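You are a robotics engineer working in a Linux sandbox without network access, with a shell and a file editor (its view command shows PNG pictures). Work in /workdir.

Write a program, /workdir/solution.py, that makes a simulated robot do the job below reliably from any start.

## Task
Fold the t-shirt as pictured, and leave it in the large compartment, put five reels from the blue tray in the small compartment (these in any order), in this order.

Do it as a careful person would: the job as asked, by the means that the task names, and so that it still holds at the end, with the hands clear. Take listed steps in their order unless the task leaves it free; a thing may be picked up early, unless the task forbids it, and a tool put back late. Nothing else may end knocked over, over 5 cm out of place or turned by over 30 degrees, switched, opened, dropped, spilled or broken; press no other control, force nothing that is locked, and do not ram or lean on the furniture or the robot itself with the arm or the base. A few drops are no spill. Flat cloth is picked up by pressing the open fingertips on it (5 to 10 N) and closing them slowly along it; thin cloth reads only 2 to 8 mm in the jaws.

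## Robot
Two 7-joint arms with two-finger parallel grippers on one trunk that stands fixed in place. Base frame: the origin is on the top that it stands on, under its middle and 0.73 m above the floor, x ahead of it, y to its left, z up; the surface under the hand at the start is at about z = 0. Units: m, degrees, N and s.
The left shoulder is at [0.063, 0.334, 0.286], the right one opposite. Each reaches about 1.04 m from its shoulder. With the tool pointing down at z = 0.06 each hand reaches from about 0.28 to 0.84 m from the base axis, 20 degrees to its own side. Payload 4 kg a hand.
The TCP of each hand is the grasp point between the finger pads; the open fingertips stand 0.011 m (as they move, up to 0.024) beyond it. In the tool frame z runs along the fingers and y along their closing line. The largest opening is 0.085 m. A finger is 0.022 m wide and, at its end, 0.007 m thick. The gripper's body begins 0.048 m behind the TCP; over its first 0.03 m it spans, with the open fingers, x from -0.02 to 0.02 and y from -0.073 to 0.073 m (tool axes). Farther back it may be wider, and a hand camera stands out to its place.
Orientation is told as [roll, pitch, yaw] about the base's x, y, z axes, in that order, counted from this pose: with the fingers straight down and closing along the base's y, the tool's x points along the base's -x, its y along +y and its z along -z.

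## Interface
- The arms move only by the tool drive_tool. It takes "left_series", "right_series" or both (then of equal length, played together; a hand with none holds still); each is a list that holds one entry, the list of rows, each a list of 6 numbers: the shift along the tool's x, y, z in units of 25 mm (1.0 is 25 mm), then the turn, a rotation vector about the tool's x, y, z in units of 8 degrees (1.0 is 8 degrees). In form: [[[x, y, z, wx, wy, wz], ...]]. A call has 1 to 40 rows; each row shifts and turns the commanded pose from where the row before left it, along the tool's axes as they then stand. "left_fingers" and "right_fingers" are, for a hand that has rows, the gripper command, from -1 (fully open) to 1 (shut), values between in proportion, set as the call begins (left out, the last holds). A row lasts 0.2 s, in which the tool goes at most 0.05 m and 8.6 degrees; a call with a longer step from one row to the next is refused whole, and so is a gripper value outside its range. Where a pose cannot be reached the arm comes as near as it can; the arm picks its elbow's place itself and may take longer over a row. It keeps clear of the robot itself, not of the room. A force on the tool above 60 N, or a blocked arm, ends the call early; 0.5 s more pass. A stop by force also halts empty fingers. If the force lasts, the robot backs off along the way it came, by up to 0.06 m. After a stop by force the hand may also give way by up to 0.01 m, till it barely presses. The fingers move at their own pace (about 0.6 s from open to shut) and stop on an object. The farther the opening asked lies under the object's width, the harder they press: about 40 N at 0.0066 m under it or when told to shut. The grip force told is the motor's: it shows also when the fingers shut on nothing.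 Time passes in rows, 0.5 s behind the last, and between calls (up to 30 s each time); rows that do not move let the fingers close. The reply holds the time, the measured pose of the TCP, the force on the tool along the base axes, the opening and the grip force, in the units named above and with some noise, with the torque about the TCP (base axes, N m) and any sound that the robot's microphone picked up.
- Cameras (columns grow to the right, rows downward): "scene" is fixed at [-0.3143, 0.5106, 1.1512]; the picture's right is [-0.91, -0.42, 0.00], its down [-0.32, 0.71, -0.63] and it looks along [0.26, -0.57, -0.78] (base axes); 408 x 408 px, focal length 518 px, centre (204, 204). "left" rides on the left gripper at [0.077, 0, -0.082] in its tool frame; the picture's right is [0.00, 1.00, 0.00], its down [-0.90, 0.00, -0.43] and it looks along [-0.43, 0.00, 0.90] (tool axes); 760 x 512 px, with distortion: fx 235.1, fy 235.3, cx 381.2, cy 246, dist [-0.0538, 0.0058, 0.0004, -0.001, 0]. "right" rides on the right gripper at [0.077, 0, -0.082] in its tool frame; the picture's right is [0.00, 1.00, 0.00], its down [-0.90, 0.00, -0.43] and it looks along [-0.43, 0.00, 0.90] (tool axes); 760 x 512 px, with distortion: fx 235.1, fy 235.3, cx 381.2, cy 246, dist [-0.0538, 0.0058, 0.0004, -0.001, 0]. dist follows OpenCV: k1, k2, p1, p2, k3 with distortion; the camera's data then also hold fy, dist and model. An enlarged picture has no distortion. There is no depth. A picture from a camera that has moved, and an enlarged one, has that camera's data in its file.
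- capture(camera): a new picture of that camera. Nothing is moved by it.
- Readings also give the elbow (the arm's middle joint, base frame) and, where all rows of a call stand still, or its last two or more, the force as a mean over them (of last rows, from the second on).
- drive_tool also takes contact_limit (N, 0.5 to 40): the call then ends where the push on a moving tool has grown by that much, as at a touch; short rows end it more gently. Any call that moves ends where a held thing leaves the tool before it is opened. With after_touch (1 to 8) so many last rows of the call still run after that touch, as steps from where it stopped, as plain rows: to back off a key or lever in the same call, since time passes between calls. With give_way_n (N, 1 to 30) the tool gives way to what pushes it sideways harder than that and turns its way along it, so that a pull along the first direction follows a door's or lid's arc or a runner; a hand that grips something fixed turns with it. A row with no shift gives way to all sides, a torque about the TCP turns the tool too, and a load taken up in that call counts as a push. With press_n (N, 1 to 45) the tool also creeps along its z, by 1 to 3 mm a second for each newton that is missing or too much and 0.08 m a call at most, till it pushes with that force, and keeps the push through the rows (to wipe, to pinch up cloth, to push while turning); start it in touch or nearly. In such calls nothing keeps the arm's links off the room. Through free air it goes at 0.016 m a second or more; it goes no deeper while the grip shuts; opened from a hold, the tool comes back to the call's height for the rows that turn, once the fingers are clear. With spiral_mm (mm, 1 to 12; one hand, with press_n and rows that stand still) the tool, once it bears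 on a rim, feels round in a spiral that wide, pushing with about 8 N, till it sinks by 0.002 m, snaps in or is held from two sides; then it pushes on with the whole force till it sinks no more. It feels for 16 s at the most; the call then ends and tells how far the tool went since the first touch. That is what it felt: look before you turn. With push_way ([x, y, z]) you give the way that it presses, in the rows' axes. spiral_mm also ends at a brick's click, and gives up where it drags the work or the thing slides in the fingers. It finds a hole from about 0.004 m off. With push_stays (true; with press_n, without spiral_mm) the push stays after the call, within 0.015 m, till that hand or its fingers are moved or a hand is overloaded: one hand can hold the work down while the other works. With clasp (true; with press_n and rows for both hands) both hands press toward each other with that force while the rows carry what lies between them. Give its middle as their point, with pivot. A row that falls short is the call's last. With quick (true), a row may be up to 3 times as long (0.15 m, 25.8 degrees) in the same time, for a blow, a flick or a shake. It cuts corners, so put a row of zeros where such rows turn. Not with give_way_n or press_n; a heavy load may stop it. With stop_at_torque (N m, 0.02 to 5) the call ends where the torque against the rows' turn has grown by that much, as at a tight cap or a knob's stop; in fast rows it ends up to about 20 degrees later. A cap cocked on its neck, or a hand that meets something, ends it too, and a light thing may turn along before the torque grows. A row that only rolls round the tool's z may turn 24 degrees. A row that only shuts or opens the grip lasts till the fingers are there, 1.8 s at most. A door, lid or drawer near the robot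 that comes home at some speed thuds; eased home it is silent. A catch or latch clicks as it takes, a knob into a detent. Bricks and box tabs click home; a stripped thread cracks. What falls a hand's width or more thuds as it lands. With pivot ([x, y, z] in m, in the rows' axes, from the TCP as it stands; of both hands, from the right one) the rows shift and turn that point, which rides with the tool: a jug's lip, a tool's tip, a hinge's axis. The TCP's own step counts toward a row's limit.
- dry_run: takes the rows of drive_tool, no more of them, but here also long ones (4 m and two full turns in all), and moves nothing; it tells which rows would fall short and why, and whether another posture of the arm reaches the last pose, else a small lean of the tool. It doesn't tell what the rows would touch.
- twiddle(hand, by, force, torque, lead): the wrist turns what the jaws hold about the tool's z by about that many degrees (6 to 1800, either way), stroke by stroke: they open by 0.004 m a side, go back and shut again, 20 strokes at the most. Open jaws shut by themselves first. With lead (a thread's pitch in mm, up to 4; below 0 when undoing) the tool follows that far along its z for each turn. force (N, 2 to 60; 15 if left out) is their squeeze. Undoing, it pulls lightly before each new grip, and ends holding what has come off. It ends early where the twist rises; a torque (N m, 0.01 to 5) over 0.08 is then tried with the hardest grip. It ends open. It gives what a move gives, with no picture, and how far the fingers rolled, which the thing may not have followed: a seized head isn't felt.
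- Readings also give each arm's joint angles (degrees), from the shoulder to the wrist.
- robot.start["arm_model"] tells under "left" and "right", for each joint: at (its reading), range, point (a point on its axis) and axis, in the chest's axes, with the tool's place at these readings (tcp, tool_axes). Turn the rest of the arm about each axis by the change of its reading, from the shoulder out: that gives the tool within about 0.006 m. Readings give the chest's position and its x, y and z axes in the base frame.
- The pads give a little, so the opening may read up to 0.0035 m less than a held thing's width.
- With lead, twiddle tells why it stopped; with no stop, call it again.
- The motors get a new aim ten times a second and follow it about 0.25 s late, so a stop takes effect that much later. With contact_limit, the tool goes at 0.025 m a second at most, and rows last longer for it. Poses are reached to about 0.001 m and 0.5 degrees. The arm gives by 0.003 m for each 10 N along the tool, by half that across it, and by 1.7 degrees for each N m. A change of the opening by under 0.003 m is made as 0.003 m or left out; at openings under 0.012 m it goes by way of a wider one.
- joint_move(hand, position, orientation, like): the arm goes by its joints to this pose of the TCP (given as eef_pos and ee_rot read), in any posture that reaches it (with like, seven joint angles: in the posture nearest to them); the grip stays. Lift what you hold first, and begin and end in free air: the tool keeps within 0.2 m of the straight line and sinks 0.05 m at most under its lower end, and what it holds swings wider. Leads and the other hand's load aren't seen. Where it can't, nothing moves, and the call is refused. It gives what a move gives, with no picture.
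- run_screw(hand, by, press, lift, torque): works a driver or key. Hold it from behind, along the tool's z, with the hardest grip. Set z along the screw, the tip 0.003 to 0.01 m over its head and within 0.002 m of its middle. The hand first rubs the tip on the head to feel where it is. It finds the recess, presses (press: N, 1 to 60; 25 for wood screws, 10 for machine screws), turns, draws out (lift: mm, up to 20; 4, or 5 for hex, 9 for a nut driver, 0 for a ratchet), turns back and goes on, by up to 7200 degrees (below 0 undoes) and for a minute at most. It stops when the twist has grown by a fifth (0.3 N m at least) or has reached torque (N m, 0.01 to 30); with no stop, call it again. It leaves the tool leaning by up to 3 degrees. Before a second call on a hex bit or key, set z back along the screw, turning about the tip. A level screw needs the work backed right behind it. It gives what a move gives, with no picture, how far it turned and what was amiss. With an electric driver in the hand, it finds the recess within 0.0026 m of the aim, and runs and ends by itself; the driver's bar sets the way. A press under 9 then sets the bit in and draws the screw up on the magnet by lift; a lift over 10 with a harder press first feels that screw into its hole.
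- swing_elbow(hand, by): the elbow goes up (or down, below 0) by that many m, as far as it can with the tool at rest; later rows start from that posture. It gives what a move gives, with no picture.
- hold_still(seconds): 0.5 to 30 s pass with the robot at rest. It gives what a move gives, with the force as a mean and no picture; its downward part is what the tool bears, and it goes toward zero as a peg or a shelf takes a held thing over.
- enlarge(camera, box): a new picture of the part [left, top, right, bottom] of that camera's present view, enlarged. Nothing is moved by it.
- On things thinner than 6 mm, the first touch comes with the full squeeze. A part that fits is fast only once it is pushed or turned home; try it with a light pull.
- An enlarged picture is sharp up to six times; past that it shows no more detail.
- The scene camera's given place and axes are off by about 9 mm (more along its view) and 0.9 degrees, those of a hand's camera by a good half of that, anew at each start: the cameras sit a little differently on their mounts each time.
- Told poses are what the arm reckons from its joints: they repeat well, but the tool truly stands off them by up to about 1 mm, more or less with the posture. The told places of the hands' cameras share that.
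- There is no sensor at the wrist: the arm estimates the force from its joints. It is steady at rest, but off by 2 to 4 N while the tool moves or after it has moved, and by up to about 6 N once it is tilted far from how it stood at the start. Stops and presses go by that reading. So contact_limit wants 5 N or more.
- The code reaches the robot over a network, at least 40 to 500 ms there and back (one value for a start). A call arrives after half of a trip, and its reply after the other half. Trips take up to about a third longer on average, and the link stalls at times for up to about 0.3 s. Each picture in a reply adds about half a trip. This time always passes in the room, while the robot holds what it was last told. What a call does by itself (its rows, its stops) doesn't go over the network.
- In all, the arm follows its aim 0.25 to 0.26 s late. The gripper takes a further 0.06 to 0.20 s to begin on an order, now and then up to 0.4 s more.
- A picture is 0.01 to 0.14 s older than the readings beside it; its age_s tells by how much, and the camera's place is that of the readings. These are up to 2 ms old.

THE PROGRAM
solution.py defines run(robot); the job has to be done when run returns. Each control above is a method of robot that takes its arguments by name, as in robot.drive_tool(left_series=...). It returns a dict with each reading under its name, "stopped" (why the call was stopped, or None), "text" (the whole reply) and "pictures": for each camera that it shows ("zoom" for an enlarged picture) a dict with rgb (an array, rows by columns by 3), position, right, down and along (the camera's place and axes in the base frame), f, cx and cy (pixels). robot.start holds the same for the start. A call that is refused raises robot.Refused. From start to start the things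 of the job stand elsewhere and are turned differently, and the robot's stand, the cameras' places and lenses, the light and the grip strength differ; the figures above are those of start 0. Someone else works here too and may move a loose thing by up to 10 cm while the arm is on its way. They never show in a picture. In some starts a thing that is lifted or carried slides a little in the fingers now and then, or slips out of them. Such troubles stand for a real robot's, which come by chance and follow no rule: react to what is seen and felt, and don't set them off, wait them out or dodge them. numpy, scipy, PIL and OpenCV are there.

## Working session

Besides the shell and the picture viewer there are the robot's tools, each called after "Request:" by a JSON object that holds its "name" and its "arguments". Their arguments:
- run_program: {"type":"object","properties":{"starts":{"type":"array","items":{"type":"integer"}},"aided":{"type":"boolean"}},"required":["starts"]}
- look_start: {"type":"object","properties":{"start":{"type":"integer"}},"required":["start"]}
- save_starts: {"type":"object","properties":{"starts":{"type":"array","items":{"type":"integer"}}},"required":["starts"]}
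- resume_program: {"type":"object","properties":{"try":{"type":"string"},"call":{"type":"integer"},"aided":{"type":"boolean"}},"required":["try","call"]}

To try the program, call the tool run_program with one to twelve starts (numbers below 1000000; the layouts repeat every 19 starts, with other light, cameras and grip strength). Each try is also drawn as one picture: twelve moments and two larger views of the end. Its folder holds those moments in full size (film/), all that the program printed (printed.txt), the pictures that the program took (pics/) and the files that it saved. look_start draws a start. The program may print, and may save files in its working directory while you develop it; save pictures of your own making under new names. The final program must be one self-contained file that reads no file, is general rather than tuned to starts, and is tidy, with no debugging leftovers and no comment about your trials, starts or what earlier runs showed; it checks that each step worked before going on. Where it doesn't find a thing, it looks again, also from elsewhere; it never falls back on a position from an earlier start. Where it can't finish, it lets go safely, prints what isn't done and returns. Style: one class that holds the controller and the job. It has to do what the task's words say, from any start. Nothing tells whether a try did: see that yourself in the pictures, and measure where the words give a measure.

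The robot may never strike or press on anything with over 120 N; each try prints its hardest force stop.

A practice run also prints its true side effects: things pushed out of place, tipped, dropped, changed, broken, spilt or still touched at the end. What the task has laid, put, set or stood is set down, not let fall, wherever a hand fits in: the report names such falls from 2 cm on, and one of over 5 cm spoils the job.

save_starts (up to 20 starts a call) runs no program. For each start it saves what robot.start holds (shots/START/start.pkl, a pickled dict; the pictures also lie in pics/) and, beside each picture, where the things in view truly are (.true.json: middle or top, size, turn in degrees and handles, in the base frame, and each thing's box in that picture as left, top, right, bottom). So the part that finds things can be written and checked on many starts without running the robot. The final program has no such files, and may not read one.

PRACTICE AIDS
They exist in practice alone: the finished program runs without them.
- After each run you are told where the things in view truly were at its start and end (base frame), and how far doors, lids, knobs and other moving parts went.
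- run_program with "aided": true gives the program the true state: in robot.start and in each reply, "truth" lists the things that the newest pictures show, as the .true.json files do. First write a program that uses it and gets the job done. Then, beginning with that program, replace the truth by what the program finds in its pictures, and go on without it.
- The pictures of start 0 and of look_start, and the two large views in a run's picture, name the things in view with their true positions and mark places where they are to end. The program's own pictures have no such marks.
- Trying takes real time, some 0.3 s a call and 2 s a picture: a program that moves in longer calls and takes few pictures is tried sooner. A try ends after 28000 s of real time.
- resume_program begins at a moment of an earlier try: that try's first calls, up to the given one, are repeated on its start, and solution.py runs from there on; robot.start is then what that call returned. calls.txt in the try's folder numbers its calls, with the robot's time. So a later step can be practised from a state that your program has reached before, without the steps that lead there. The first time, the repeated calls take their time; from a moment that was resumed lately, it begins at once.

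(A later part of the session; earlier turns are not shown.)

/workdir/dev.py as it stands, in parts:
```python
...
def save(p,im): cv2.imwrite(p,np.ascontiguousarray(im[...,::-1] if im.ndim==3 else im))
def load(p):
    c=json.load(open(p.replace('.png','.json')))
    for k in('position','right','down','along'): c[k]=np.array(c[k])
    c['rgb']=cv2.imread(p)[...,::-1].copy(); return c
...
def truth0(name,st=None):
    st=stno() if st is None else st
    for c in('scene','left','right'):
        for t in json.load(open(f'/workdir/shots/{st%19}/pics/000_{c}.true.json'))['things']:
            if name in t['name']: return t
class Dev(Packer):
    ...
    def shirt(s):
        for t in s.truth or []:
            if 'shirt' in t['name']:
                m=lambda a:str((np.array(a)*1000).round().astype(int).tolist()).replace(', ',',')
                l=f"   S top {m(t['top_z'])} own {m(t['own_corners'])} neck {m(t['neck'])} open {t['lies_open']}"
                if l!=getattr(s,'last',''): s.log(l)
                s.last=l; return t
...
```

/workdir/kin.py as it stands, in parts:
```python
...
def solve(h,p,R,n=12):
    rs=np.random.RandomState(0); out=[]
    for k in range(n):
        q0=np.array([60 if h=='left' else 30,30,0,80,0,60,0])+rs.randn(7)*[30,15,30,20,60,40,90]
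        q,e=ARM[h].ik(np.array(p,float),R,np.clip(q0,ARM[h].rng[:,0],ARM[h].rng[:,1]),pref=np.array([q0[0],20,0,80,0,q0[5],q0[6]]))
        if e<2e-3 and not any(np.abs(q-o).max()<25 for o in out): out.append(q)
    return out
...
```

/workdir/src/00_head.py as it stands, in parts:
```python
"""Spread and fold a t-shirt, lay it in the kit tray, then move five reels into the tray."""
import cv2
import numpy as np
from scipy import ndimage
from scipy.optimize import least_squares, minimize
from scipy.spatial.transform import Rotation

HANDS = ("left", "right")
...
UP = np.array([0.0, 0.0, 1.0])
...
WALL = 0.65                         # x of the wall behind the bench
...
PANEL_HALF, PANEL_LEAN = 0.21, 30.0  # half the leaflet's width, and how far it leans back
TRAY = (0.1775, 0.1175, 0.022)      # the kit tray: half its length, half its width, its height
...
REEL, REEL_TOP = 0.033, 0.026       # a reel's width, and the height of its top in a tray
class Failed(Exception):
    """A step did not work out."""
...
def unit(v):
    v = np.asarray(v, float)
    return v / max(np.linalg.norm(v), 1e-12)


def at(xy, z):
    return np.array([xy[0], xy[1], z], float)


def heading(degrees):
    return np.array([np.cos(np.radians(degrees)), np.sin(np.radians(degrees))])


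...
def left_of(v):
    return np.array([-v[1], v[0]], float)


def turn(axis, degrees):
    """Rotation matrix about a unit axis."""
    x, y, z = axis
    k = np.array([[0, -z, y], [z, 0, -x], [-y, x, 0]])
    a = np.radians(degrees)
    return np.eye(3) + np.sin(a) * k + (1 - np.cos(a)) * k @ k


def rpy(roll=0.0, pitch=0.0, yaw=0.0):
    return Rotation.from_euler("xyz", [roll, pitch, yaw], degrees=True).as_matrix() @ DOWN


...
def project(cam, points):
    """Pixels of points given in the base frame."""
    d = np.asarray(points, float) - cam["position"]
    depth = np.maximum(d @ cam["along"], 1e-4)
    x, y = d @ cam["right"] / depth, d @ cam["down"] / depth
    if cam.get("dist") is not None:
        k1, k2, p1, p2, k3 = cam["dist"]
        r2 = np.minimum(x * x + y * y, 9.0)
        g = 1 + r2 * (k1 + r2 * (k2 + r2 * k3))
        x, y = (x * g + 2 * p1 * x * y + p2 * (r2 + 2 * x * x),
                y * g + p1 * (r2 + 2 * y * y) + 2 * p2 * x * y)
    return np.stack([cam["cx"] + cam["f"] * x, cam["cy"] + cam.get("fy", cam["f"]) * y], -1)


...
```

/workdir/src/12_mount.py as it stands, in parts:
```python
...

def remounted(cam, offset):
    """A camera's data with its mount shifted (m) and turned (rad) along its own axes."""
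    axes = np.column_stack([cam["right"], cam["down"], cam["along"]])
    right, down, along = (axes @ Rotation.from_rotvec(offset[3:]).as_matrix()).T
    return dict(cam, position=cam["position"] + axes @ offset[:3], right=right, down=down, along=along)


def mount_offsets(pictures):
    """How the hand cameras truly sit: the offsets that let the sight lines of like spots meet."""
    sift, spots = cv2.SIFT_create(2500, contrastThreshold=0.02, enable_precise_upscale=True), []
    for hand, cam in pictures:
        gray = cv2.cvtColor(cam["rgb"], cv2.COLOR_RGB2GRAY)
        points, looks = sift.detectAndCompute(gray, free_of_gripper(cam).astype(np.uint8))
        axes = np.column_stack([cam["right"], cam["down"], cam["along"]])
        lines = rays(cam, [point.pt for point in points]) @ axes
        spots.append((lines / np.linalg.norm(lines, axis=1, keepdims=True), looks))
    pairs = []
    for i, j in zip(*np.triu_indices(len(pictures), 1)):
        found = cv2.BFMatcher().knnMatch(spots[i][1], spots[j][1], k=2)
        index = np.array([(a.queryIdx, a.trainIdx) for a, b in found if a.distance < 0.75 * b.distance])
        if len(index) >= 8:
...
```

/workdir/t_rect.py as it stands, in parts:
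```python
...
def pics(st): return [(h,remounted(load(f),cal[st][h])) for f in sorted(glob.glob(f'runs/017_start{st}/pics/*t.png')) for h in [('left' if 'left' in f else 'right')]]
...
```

View /workdir/w/m.png

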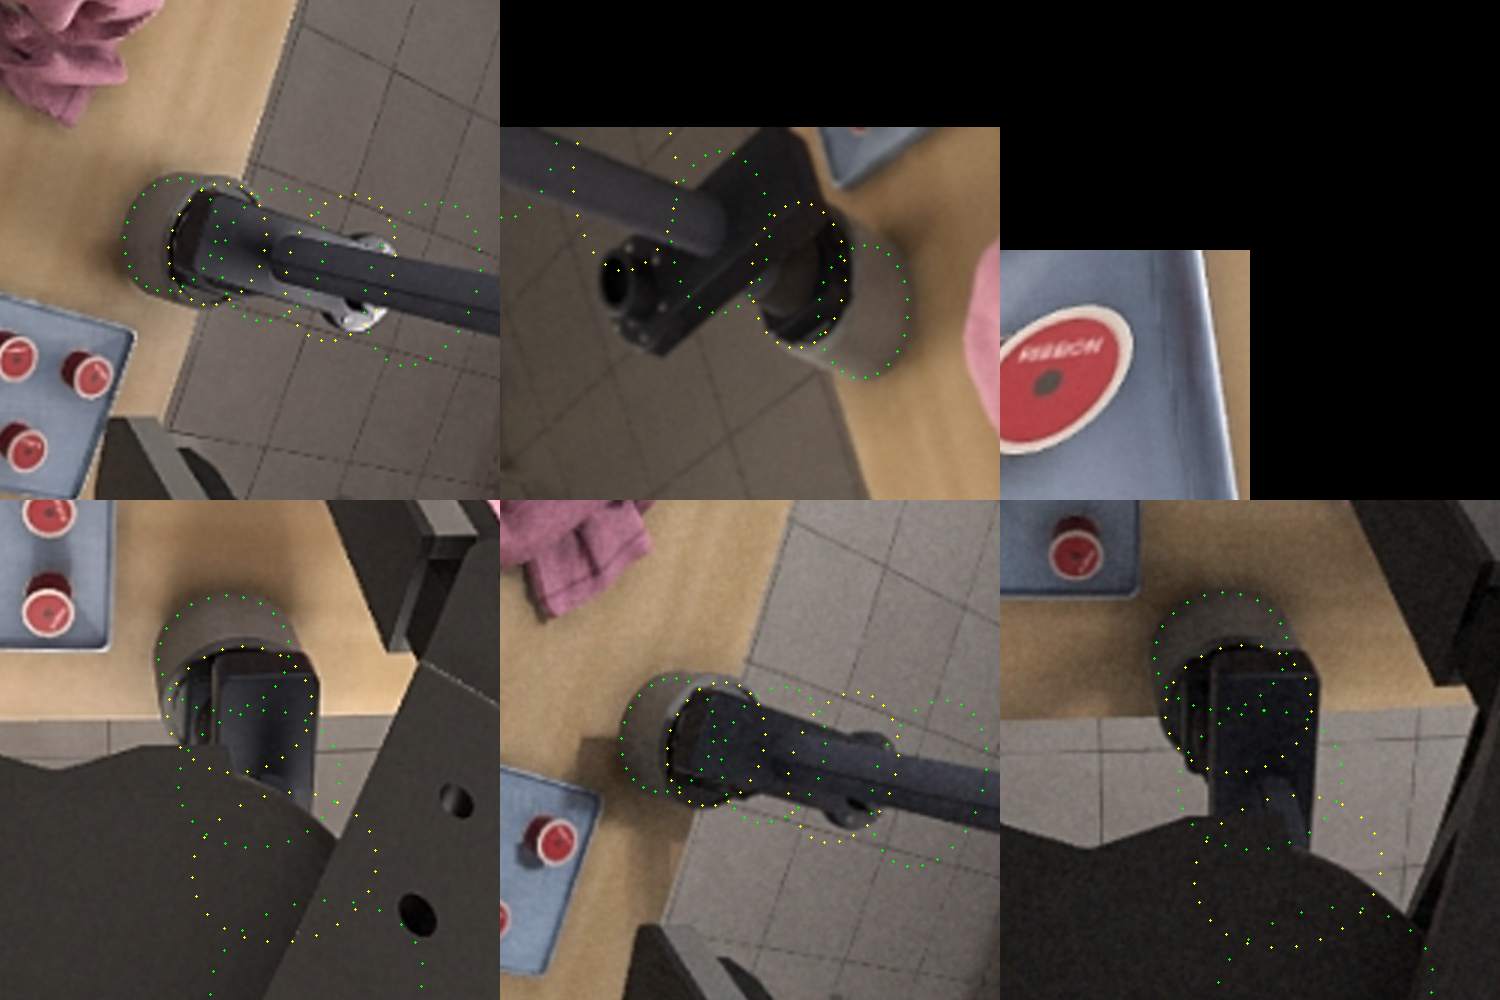

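```bash
cd /workdir; mkdir -p old; cp -r src old/src1; python3 - <<'EOF'
p='/workdir/src/00_head.py'; s=open(p).read()
s=s.replace('import cv2\n','from types import SimpleNamespace\n\nimport cv2\n').replace('least_squares, minimize','least_squares')
s=s.replace('from scipy.spatial.transform','from scipy.spatial import cKDTree\nfrom scipy.spatial.transform')
s=s.replace('''def rpy(''','''def placed(pose, points):
    """Points (flat or with height) of a thing's own frame in the base frame, for its pose (x, y, turn)."""
    points = np.asarray(points, float)
    size = points.shape[-1]
    return points @ turn(UP, pose[2])[:size, :size].T + at(pose, 0)[:size]


def own(pose, points):
    """Flat points of the base frame in a thing's own frame."""
    return (np.asarray(points, float) - pose[:2]) @ turn(UP, pose[2])[:2, :2]


def rpy(''')
open(p,'w').write(s)
EOF
cat > src/10_view.py <<'EOF'

# ---------------------------------------------------------------- pictures

def chroma(rgb, blur):
    """Log red/green and log blue/green: nearly the same in light and in shade."""
    log = np.log(cv2.GaussianBlur(rgb.astype(np.float32), (0, 0), blur) + 4)
    return np.dstack([log[..., 0] - log[..., 1], log[..., 2] - log[..., 1]])


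def disc(radius):
    return cv2.getStructuringElement(cv2.MORPH_ELLIPSE, (2 * int(radius) + 1,) * 2)


def opened(mask, radius):
    return cv2.morphologyEx(mask.astype(np.uint8), cv2.MORPH_OPEN, disc(radius)) > 0


def closed(mask, radius):
    return cv2.morphologyEx(mask.astype(np.uint8), cv2.MORPH_CLOSE, disc(radius)) > 0


def largest(mask):
    count, labels, stats, _ = cv2.connectedComponentsWithStats(mask.astype(np.uint8))
    return labels == 1 + np.argmax(stats[1:, cv2.CC_STAT_AREA]) if count > 1 else mask.astype(bool)


def free_of_gripper(cam):
    """The part of a hand camera's picture that its own gripper leaves free."""
    rows, columns = np.mgrid[:cam["rgb"].shape[0], :cam["rgb"].shape[1]]
    x, y = (columns - cam["cx"]) / cam["f"], (rows - cam["cy"]) / cam["f"]
    brightest = cv2.GaussianBlur(cam["rgb"].max(-1), (0, 0), 1.5)
    gripper = (y > 0.13 + 0.55 * np.maximum(np.abs(x) - 0.6, 0)) & (brightest < 0.5 * np.median(brightest))
    return cv2.dilate(gripper.astype(np.uint8), disc(0.035 * cam["f"])) == 0


def lookup(cam, image, points, order=0):
    """An image's values at points of the room; nan where the camera does not see them."""
    pixels = project(cam, points)
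    image = np.where(cam["free"], image, np.nan).astype(np.float32)
    return ndimage.map_coordinates(image, [pixels[..., 1], pixels[..., 0]], order=order, cval=np.nan)


def top_view(cam, area, z, res=0.001):
    """A picture redrawn as seen from straight above, on the level plane at height z."""
    x, y = np.meshgrid(np.arange(area[1], area[0], -res), np.arange(area[3], area[2], -res), indexing="ij")
    pixels = project(cam, np.dstack([x, y, np.full_like(x, z)])).astype(np.float32)
    rgb = cv2.remap(cam["rgb"], pixels, None, cv2.INTER_CUBIC, borderMode=cv2.BORDER_REPLICATE)
    return SimpleNamespace(
        rgb=rgb, res=res, corner=np.array([area[1], area[3]]), xy=np.dstack([x, y]),
        seen=cv2.remap(cam["free"].astype(np.uint8), pixels, None, cv2.INTER_NEAREST) > 0,
        light=cv2.GaussianBlur(rgb.astype(np.float32).mean(-1), (0, 0), 1.0),
        tint=chroma(rgb, 1.2) - cam.get("wood", 0.0))


def sample(view, image, xy):
    """The values of one of a top view's images at flat points."""
    cells = np.moveaxis((view.corner - np.asarray(xy, float)) / view.res, -1, 0)
    return ndimage.map_coordinates(image.astype(np.float32), cells, order=1)


def wood_colour(cam):
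    """The bench's chroma as this camera sees it."""
    view = top_view(cam, (0.05, 0.6, -0.75, 0.35), 0.0, 0.004)
    colours = view.tint[view.seen & (view.light > 50)]
    return np.median(colours[colours[:, 1] < np.percentile(colours[:, 1], 40)], axis=0)

EOF
python3 - <<'EOF'
p='/workdir/src/12_mount.py'; s=open(p).read()
s=s[s.index('def remounted'):]
s='\n'+s.replace("free_of_gripper(cam).astype","cam[\"free\"].astype")
open(p,'w').write(s+'\n')
EOF
cat > src/14_find.py <<'EOF'

# ---------------------------------------------------------------- finding the rigid things
# A thing's model lies in its own frame (x ahead, y to the left). Its spots are points of a known
# colour. Its edges are its borders with the bench: the way inward, the line that shows from
# within, and the line that shows from without.

def on_panel(y, up):
    """A point on the leaflet's sloping face; its own frame begins in the middle of its foot."""
    return np.array([up * np.sin(np.radians(PANEL_LEAN)), y, up * np.cos(np.radians(PANEL_LEAN))])


LEAFLET = SimpleNamespace(
    name="leaflet",
    spots={"bench": [(-0.015, y, 0) for y in np.linspace(-0.2, 0.2, 7)] + [(0.005, y, 0) for y in (-0.23, 0.23) * 3],
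           "pale": [on_panel(y, up) for y in np.linspace(-0.195, 0.195, 7) for up in (0.015, 0.1)],
           "pink": [on_panel(y, up) for y in (-0.138, 0.0, 0.138) for up in (0.2, 0.22)]},
    edges=[(on_panel(0, 1), *[[(0, -0.205, 0), (0, 0.205, 0)]] * 2)]
    + [((0, -s, 0), [on_panel(s * PANEL_HALF, 0.005), on_panel(s * PANEL_HALF, 0.2)],
        [(0.005, s * PANEL_HALF, 0), (0.18, s * PANEL_HALF, 0)]) for s in (-1, 1)])

KIT_TRAY = SimpleNamespace(
    name="kit tray",
    spots={kind: [(a * (TRAY[0] + out), b * (TRAY[1] + out), z) for a in (-1, -0.5, 0, 0.5, 1) for b in (-1, 0, 1)
                  if 1 in (abs(a), abs(b))] for kind, out, z in (("bench", 0.02, 0.005), ("pale", -0.01, 0.015))},
    edges=[((-s, 0, 0), *[[(s * TRAY[0], y, z) for y in (-0.1, 0.1)] for z in (TRAY[2], 0)]) for s in (-1, 1)]
    + [((0, -s, 0), *[[(x, s * TRAY[1], z) for x in (-0.16, 0.16)] for z in (TRAY[2], 0)]) for s in (-1, 1)])


def paleness(cam):
    """About 0 on the wooden and on the green bench, 0.2 on white, grey and cream."""
    red, blue = np.moveaxis(cam["tint"], -1, 0)
    return np.minimum(np.minimum(blue, 0.2), np.maximum(2.0 * (red + 0.31), 0.0))


def search(thing, cams):
    """The pose on the bench at which a thing's spots fit best, and how well (1 at best)."""
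    x, y = np.meshgrid(np.arange(0.05, 0.56, 0.015), np.arange(-1.05, 0.25, 0.015))
    shifts = np.stack([x, y, 0 * x], -1).reshape(-1, 1, 3)
    turns = np.arange(-42, 43, 6)
    score = np.zeros((len(turns), len(shifts)))
    for kind, spots in thing.spots.items():
        total, count = 0.0, 0.0
        for cam in cams:
            pale, red = paleness(cam) > 0.08, cam["tint"][..., 0] > 0.03
            match = {"bench": ~pale, "pale": pale & ~red, "pink": pale & red}[kind]
            values = lookup(cam, match, np.array([placed((0, 0, a), spots) + shifts for a in turns]))
            total, count = total + np.nansum(values, -1), count + np.isfinite(values).sum(-1)
        score += total / (count + 0.1 * len(spots)) / len(thing.spots)
    i, j = np.unravel_index(np.argmax(score), score.shape)
    return np.r_[shifts[j, 0, :2], turns[i]], score[i, j]


def edge_sightings(thing, cam, pose, reach):
    """Sight lines to the thing's borders in a picture, each with the model's point and tangent."""
    steps, image = np.arange(-reach - 0.004, reach + 0.0041, 0.001), paleness(cam)
    for inward, within, without in thing.edges:
        way = turn(UP, pose[2]) @ inward
        start, end = np.array(within if (cam["position"] - placed(pose, within[0])) @ way > 0 else without)
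        points = np.linspace(start, end, int(np.linalg.norm(end - start) / 0.008))
        values = lookup(cam, image, placed(pose, points)[:, None] + steps[:, None] * way, 1)
        rises = values[:, 8:] + values[:, 6:-2] - values[:, 2:-6] - values[:, :-8]
        for point, rise in zip(points, rises):
            if np.isfinite(rise).all() and rise.max() > 0.1:
                peak = np.maximum(rise - 0.7 * rise.max(), 0) * (np.abs(np.arange(len(rise)) - rise.argmax()) < 6)
                spot = placed(pose, point) + way * (peak @ steps[4:-4] / peak.sum())
                yield cam["position"], unit(spot - cam["position"]), point, unit(end - start)


def refine(thing, cams, pose):
    """The pose nearby that lays a thing's edges on those in the pictures; None if they aren't there."""
    for reach in (0.024, 0.012, 0.006):
        sightings = [s for cam in cams for s in edge_sightings(thing, cam, pose, reach)]
        if len(sightings) < 12:
            return None
        eye, line, point, tangent = map(np.array, zip(*sightings))

        def misses(p):
            normal = np.cross(line, tangent @ turn(UP, p[2]).T)
            return np.sum((placed(p, point) - eye) * normal, 1) / np.linalg.norm(normal, axis=1)
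        pose = least_squares(lambda p, guess: np.r_[misses(p), (p - guess) * [0.02, 0.02, 1e-4]], pose, args=(pose,),
                             loss="cauchy", f_scale=reach / 5, x_scale=[1, 1, 300]).x
    across = np.abs(tangent[np.abs(misses(pose)) < 0.003, 1]) > 0.7
    return pose if min(across.sum(), (~across).sum()) >= 6 and len(across) >= 20 else None


def reels_in(cam, area):
    """The middles of the reels that stand upright in the area: red discs with a pale rim."""
    view = top_view(cam, area, REEL_TOP)
    red = np.clip(view.tint[..., 0] - 1.2 * np.maximum(view.tint[..., 1] - 0.25, 0), 0, 0.6)
    light = np.log(view.light + 4)
    rows, columns = np.mgrid[-18:19, -18:19]
    radius, angle = np.hypot(rows, columns), np.degrees(np.arctan2(rows, columns)) % 360

    def ring(image, inner, outer, part=True):
        kernel = ((radius >= inner) & (radius < outer) & part).astype(np.float32)
        return cv2.filter2D(image.astype(np.float32), -1, kernel / kernel.sum())
    face = ring(red, 4, 12)
    rims = np.array([face - ring(red, 14, 17, part) + ring(light, 14, 16.5, part) - ring(light, 5, 12)
                     for part in (angle // 60 == k for k in range(6))])
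    score = rims.mean(0)
    peaks = ((score == cv2.dilate(score, disc(20))) & (score > 0.35) & (rims.min(0) > 0.18) & (face > 0.3)
             & (ring(view.seen, 0, 17) > 0.9))
    return list(view.xy[peaks])

EOF
cat > src/16_shirt.py <<'EOF'

# ---------------------------------------------------------------- seeing the shirt
# The shirt's own frame begins in the middle of its hem; x runs to the collar, y to the left.

HEM_HALF, LENGTH = 0.16, 0.435
SLEEVE_TIP = (0.32, 0.247)
LEFT_HALF = [(0.0, HEM_HALF), (0.257, HEM_HALF), (0.25, 0.213), SLEEVE_TIP, (0.39, 0.137), (0.422, 0.064),
             (LENGTH, 0.052), (0.42, 0.02)]
RIGHT_HALF = [(x, -y) for x, y in LEFT_HALF[::-1]]
WHOLE = LEFT_HALF + RIGHT_HALF + LEFT_HALF[:1]
HEM = [(0.12, -HEM_HALF), (0.0, -HEM_HALF), (0.0, HEM_HALF), (0.12, HEM_HALF)]
SHOULDERS = {1: [(0.2, HEM_HALF)] + LEFT_HALF[1:] + RIGHT_HALF[:4], -1: LEFT_HALF[-4:] + RIGHT_HALF[:-1] + [(0.2, -HEM_HALF)]}
PRINT_AREA = 0.0038


def shirt_in(cam, z=0.003):
    """The shirt in a picture: its region, its border with the outward normals, and its print."""
    view = top_view(cam, (0.0, WALL, -0.75, 0.42), z)
    red, blue = np.moveaxis(view.tint, -1, 0)
    pink = view.seen & (red > 0.06) & (red < 0.75) & (blue + 0.4 * red > 0.36) & (blue > 0.6 * red + 0.05)
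    pink = largest(opened(pink, 3))
    if pink.sum() < 2000:
        return None
    pale = (red < -0.08) & (blue > 0.12) & closed(pink, 30)
    mask = ndimage.binary_fill_holes(largest(closed(pink | pale, 2)))
    cells = max(cv2.findContours(mask.astype(np.uint8), cv2.RETR_EXTERNAL, cv2.CHAIN_APPROX_NONE)[0], key=len)[:, 0]
    border = view.xy[cells[:, 1], cells[:, 0]]
    step = np.roll(border, -6, axis=0) - np.roll(border, 6, axis=0)
    normals = np.c_[step[:, 1], -step[:, 0]] / np.maximum(np.linalg.norm(step, axis=1, keepdims=True), 1e-9)
    clear = sample(view, view.seen, border + 0.004 * normals) > 0.5
    return SimpleNamespace(view=view, mask=mask, border=border[clear][::2], normals=normals[clear][::2],
                           middle=view.xy[mask].mean(0), printed=view.xy[opened(mask & (red < -0.05), 3)])


def chain(corners):
    """Points every 5 mm along a clockwise chain of corners, with their outward normals."""
    points, normals = [], []
    for a, b in zip(np.array(corners[:-1]), np.array(corners[1:])):
        count = max(int(np.linalg.norm(b - a) / 0.005), 1)
        points += [a + (b - a) * (k + 0.5) / count for k in range(count)]
        normals += [left_of(unit(b - a))] * count
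    return np.array(points), np.array(normals)


def settle(shirt, corners, pose):
    """Draw a part of the shirt's pattern onto its border. Returns the pose and the share that fits."""
    points, normals = chain(corners)
    tree = cKDTree(np.c_[shirt.border, 0.015 * shirt.normals])
    for reach in (0.025, 0.018, 0.014, 0.011, 0.01):
        here, outward = placed(pose, points), placed((0, 0, pose[2]), normals)
        distance, index = tree.query(np.c_[here, 0.015 * outward])
        near = distance < reach
        if near.sum() < 10:
            return pose, 0.0
        lever = here - pose[:2]
        rows = np.c_[outward, np.radians(lever[:, 0] * outward[:, 1] - lever[:, 1] * outward[:, 0])][near]
        gaps = np.sum((shirt.border[index] - here) * outward, 1)[near]
        pose = pose + np.linalg.solve(rows.T @ rows + np.diag([0.1, 0.1, 1e-7]), rows.T @ gaps)
    return pose, near.mean()


def match(shirt, corners):
    """The pose at which a part of the shirt's pattern fits its border best, and the share that fits."""
    points, normals = chain(corners)
    middle, votes = points.mean(0), []
    for angle in range(-180, 180, 4):
        i, j = np.nonzero(placed((0, 0, angle), normals) @ shirt.normals[::2].T > 0.96)
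        spots = shirt.border[::2][j] - placed((0, 0, angle), points - middle)[i]
        counts, x, y = np.histogram2d(*spots.T, bins=(100, 150), range=((-0.1, 0.7), (-0.75, 0.45)))
        counts = ndimage.gaussian_filter(counts, 0.8)
        a, b = np.unravel_index(np.argmax(counts), counts.shape)
        votes.append((counts[a, b], np.r_[placed((x[a] + 0.004, y[b] + 0.004, angle), -middle), angle]))
    votes.sort(key=lambda vote: -vote[0])
    return max((settle(shirt, corners, pose) for _, pose in votes[:14]), key=lambda fit: fit[1])


def tip_near(shirt, guess, way, radius):
    """The point of the border within this radius that lies farthest this way."""
    near = shirt.border[np.linalg.norm(shirt.border - guess, axis=1) < radius]
    if not len(near):
        raise Failed("a corner of the shirt is not where it should be")
    return near[np.argmax(near @ way)]


def bite(shirt, tip, depth=0.017):
    """The point this deep in the cloth from one of its tips."""
    cloth = shirt.view.xy[shirt.mask]
    return tip + depth * unit(cloth[np.linalg.norm(cloth - tip, axis=1) < 0.04].mean(0) - tip)


def extent(shirt, pose, starts, way):
    """How far the cloth goes this way from points on it; all in the frame of that pose."""
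    steps = np.arange(0, 0.5, 0.001)
    points = placed(pose, np.array(starts, float)[:, None] + steps[:, None] * np.array(way))
    return steps[np.argmin(sample(shirt.view, shirt.mask, points) > 0.5, axis=1)]


def oblong(shirt, pose, length):
    """Measure a folded shirt that lies about at this pose and is about this long.

    Returns its pose (the middle of its near end), its widths from near to far, and where
    it begins and ends along lines from its right side to its left.
    """
    along, across = np.linspace(0.02, length - 0.03, 9), np.linspace(-0.068, 0.068, 9)
    for _ in range(3):
        left, right = (extent(shirt, pose, np.c_[along, 0 * along], (0, s)) for s in (1, -1))
        slope, shift = least_squares(lambda k: k[0] * along + k[1] - (left - right) / 2, [0.0, 0.0],
                                     loss="soft_l1", f_scale=0.002).x
        pose = np.r_[placed(pose, (0, shift)), pose[2] + np.degrees(np.arctan(slope))]
        near, far = (length / 2 + s * extent(shirt, pose, np.c_[0 * across + length / 2, across], (s, 0))
                     for s in (-1, 1))
        start = np.median(near)
        pose = np.r_[placed(pose, (start, 0)), pose[2]]
    return SimpleNamespace(pose=pose, widths=left + right, near=near - start, far=far - start)

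EOF
cat > t_find.py <<'EOF'
from t_rect import *
def prep(P):
    for h,c in P: c['free']=free_of_gripper(c)
    wood={h:np.median([wood_colour(c) for k,c in P if k==h],axis=0) for h in HANDS}
    for h,c in P: c['wood']=wood[h]; c['tint']=chroma(c['rgb'],0.7)-wood[h]
    return [c for h,c in P]
E=lambda q,T: None if q is None else ((q-T)*[1000,1000,1]).round(1).tolist()
if __name__=='__main__':
  for st in cal:
    C=prep(pics(st)); t0=time.time()
    t=truth0('leaflet',st); a=t['yaw']+90; T=np.r_[np.array(t['centre'][:2])-0.0965*heading(a),a]
    p,sc=search(LEAFLET,C[-2:])
    print(st,'L',round(sc,2),[E(refine(LEAFLET,cs,p),T) for cs in (C[-2:],C[2:4],C[-2:-1],C[-1:])],[(round(s,2),E(q,T)) for c in C[-2:] for q,s in [search(LEAFLET,[c])]])
    t=truth0('kit tray',st)
    if t:
      T=np.r_[t['centre'][:2],t['yaw']+90]; p,sc=search(KIT_TRAY,[C[-1]])
      print('   T',round(sc,2),[E(refine(KIT_TRAY,cs,p),T) for cs in (C[-1:],C[3:4],C[5:6])],'green',np.nanmedian(lookup(C[-1],C[-1]['tint'][...,0],[[0.4,-0.9,0],[0.5,-0.85,0],[0.45,-1,0]])).round(2),np.nanmedian(lookup(C[-1],C[-1]['tint'][...,1],[[0.4,-0.9,0],[0.5,-0.85,0],[0.45,-1,0]])).round(2),'tray',lookup(C[-1],C[-1]['tint'][...,0],[placed(T,[0.1,0,0])]).round(2),lookup(C[-1],C[-1]['tint'][...,1],[placed(T,[0.1,0,0])]).round(2),'leaf',lookup(C[-1],C[-1]['tint'][...,0],[placed(refine(LEAFLET,C[-2:],search(LEAFLET,C[-2:])[0]),on_panel(-0.195,0.02))]).round(2))
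    R=np.array([t['centre'][:2] for t in json.load(open(f'shots/{st}/pics/000_scene.true.json'))['things'] if t['name']=='reel'])
    print('   R',len(R),[[round(np.linalg.norm(R-r,axis=1).min()*1000) for r in reels_in(C[k],(0,0.6,-0.4,0.38))] for k in(2,4,8,12)],f'{time.time()-t0:.1f}s')
EOF
python3 t_find.py 2>&1 | sed 's/np.float64//g'
cat > t_shirt.py <<'EOF'
from dev import *
def getcam(f,ref=None):
    c=load(f); c['free']=free_of_gripper(c); r=load(ref or f); r['free']=free_of_gripper(r); c['wood']=wood_colour(r); c['tint']=chroma(c['rgb'],0.7)-c['wood']; return c
def draw(sh,fits=(),pts=()):
    im=sh.view.rgb.copy(); px=lambda p:tuple(((sh.view.corner-p)[::-1]*1000).round().astype(int).tolist())
    for p in sh.border: cv2.circle(im,px(p),0,(0,255,0),-1)
    for (corners,pose),col in zip(fits,((0,0,255),(255,255,0),(0,255,255))):
        P=placed(pose,corners)
        for a,b in zip(P,P[1:]): cv2.line(im,px(a),px(b),col,1)
    for p in pts: cv2.circle(im,px(p),4,(255,0,0),1)
    return im[:560,220:920]
if __name__=='__main__':
    ims=[]
    for r,k in(('007_start0',0),('007_start1',0),('007_start8',0),('008_start0',0),('008_start0',1),('008_start16',0),('008_start18',0),('008_start2',0)):
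        Z=sorted(glob.glob(f'runs/{r}/pics/*zoom.png')) or sorted(glob.glob(f'runs/{r}/pics/*left.png'))[-1:]
        c=getcam(Z[k]); t=time.time(); sh=shirt_in(c); h=match(sh,HEM); s=[match(sh,SHOULDERS[k]) for k in(1,-1)]; w=settle(sh,WHOLE,h[0]); b=int(s[1][1]>s[0][1])
        print(r,'hem',h[0].round(3),round(h[1],2),'whole',round(w[1],2),'sh',[round(x[1],2) for x in s],'print',len(sh.printed),f'{time.time()-t:.1f}')
        ims.append(draw(sh,[(WHOLE,h[0]),(SHOULDERS[(1,-1)[b]],s[b][0])]))
    save('w/m.png',np.vstack([np.hstack(ims[i:i+3]) for i in (0,3)]))
EOF
python3 t_shirt.py
```

```text
0 L 0.89 [[0.4, -0.9, -0.3], [1.6, -1.4, -0.5], [0.2, -0.6, -0.3], [0.8, -0.9, -0.4]] [((0.83), [-2.7, -9.3, -4.0]), ((0.89), [-2.7, -9.3, 2.0])]
   T 0.76 [[1.7, 2.1, 0.0], [2.0, 0.7, 0.3], [1.3, 1.3, 0.2]] green -0.27 0.19 tray [-0.15] [0.24] leaf [-0.14]
   R 5 [[1, 1, 1], [0, 0, 0, 0, 0], [1, 1], [1]] 3.7s
1 L 0.94 [[-0.4, -0.7, -0.4], [1.3, -1.3, -0.3], [-0.5, -0.7, -0.5], [-0.4, -0.7, -0.3]] [((0.88), [-5.5, -3.0, 0.0]), ((0.9), [-5.5, -3.0, 0.0])]
   T 0.9 [[-0.6, 0.7, -0.7], [-0.1, -0.1, -0.6], [0.0, 0.5, -0.6]] green -0.27 0.17 tray [-0.16] [0.24] leaf [-0.1]
   R 5 [[1, 1, 1, 1, 2], [1, 1, 1, 1, 2], [1, 1], [1, 1, 1, 0]] 3.5s
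3 L 0.95 [[-1.4, 0.1, -0.5], [-0.0, -1.0, -0.4], [-0.6, 0.8, -0.5], [-1.9, -0.7, -0.5]] [((0.9), [-3.6, -1.6, -2.0]), ((0.9), [-3.6, 13.4, -2.0])]
   T 0.9 [[-1.1, 1.7, -0.0], [-0.4, -0.9, 0.4], [-1.2, -0.4, 0.5]] green -0.27 0.19 tray [-0.18] [0.23] leaf [-0.13]
   R 5 [[1, 0, 1, 1], [0, 0, 1, 1, 1], [1], [1, 1, 1]] 4.2s
4 L 0.91 [[0.3, -1.2, 0.6], [1.1, -1.5, 0.6], [0.2, -0.9, 0.5], [0.4, -1.6, 0.6]] [((0.9), [2.6, -19.4, 2.0]), ((0.9), [2.6, -4.4, 2.0])]
   T 0.89 [[0.7, 1.2, -0.3], [1.4, 0.8, -0.1], [0.9, 0.7, 0.0]] green -0.29 0.19 tray [-0.15] [0.23] leaf [-0.12]
   R 4 [[0, 1, 0, 1], [1, 1, 1, 1, 71], [1, 2], [1, 2, 2]] 4.3s
7 L 0.89 [[-1.2, -0.7, -0.0], [-0.1, -1.3, -0.1], [-1.6, 0.4, -0.2], [-0.7, -1.8, 0.2]] [((0.87), [4.4, -31.6, 4.0]), ((0.9), [4.4, -16.6, 4.0])]
   T 0.89 [[2.0, -0.5, -0.1], [1.8, -1.1, 0.0], [1.2, -1.4, 0.1]] green -0.26 0.18 tray [-0.15] [0.22] leaf [-0.08]
   R 5 [[1, 0, 1, 1, 1], [1, 1, 1, 1, 1], [1, 1, 1, 1], [418, 436, 1, 1, 1, 1, 1]] 4.4s
8 L 0.92 [[0.4, -0.7, -0.1], [0.5, -1.6, -0.1], [-0.5, -0.0, -0.3], [2.0, -1.3, 0.0]] [((0.86), [-5.6, -1.9, 0.0]), ((0.9), [-5.6, -1.9, 0.0])]
   T 0.9 [[1.8, -0.2, 0.2], [2.4, -1.0, 0.4], [1.6, -1.4, 0.7]] green -0.27 0.17 tray [-0.14] [0.21] leaf [-0.1]
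   R 5 [[1, 1, 1, 1], [1, 0, 0, 0, 1], [1, 0], [0, 0, 0, 0]] 4.2s
9 L 0.94 [[0.3, 0.6, 0.2], [1.6, 0.4, 0.2], [1.8, 0.3, 0.1], [-0.2, 0.7, 0.3]] [((0.9), [-0.2, -10.8, 1.0]), ((0.9), [-0.2, 4.2, 1.0])]
   R 5 [[2, 3, 2, 2, 3], [2, 3, 2, 2, 2], [2, 2, 2, 2], [2, 2, 1, 2, 2]] 2.6s
10 L 0.95 [[0.5, -1.8, 0.4], [1.4, -2.6, 0.3], [0.1, -1.2, 0.3], [1.2, -2.4, 0.4]] [((0.9), [0.1, -12.6, 1.0]), ((0.9), [0.1, -12.6, 1.0])]
   R 5 [[1, 1, 1, 0, 1], [1, 1, 1, 0, 1], [1, 0, 1, 0], [1, 0, 1, 0, 1]] 3.0s
12 L 0.91 [[0.4, -0.7, 0.5], [1.5, -2.2, 0.5], [-0.0, 0.2, 0.5], [0.9, -2.0, 0.5]] [((0.83), [-10.9, 21.4, 1.0]), ((0.9), [4.1, 6.4, 1.0])]
   R 5 [[0, 0, 1, 0, 1], [0, 1, 1, 1, 0], [0, 0, 1], [0, 1, 0, 1, 0]] 3.8s
15 L 0.95 [[-0.8, -0.6, 0.2], [-0.2, -0.8, 0.1], [-1.2, -0.1, 0.1], [-0.3, -1.0, 0.2]] [((0.9), [-2.9, -13.6, 1.0]), ((0.91), [-2.9, -13.6, 1.0])]
   R 5 [[0, 1, 1, 1, 0], [0, 1, 1, 1, 1], [1, 1], [1, 1, 1]] 3.8s
17 L 0.91 [[-0.8, -0.6, 0.1], [0.5, -1.4, 0.2], [-1.1, 0.1, 0.0], [-0.4, -1.3, 0.1]] [((0.91), [5.5, -19.0, 0.0]), ((0.9), [5.5, 11.0, 0.0])]
   T 0.9 [[1.5, 0.3, -0.2], [1.9, -1.1, 0.0], [0.9, -0.7, 0.1]] green -0.28 0.17 tray [-0.15] [0.21] leaf [-0.15]
   R 5 [[2, 1, 1, 1, 1], [1, 1, 1, 1, 1], [1, 1, 0], [1, 1, 1, 1]] 4.7s
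18 L 0.91 [[-0.7, 1.5, -0.5], [0.1, 0.6, -0.3], [1.7, 2.6, -0.6], [-1.3, 1.1, -0.3]] [((0.9), [7.2, 4.0, -3.0]), ((0.85), [7.2, 4.0, 3.0])]
   T 0.89 [[2.2, 0.7, 0.1], [2.7, -0.4, 0.3], [2.1, -0.2, 0.3]] green -0.28 0.18 tray [-0.15] [0.21] leaf [-0.13]
   R 5 [[1, 1, 1, 1, 1], [1, 1, 1, 0, 0], [1, 0, 1], [1, 1, 0, 0, 1]] 3.1s
007_start0 hem [ 0.242 -0.14   1.437] 1.0 whole 0.58 sh [np.float64(0.52), np.float64(0.52)] print 0 0.4
007_start1 hem [   0.568   -0.221 -176.401] 0.69 whole 0.25 sh [np.float64(0.9), np.float64(0.6)] print 1716 0.4
007_start8 hem [   0.385    0.141 -105.33 ] 0.64 whole 0.24 sh [np.float64(0.43), np.float64(0.42)] print 355 0.5
008_start0 hem [ 0.277 -0.157  5.169] 1.0 whole 0.54 sh [np.float64(0.52), np.float64(0.52)] print 0 0.6
008_start0 hem [ 0.17  -0.14   1.302] 1.0 whole 0.86 sh [np.float64(0.86), np.float64(0.77)] print 0 0.7
008_start16 hem [ 0.277 -0.141  1.732] 0.96 whole 0.5 sh [np.float64(0.52), np.float64(0.52)] print 78 0.6
008_start18 hem [ 0.264 -0.155  2.272] 1.0 whole 0.53 sh [np.float64(0.52), np.float64(0.52)] print 110 0.4
008_start2 hem [ 0.275 -0.153  2.804] 1.0 whole 0.5 sh [np.float64(0.52), np.float64(0.52)] print 131 0.4
```

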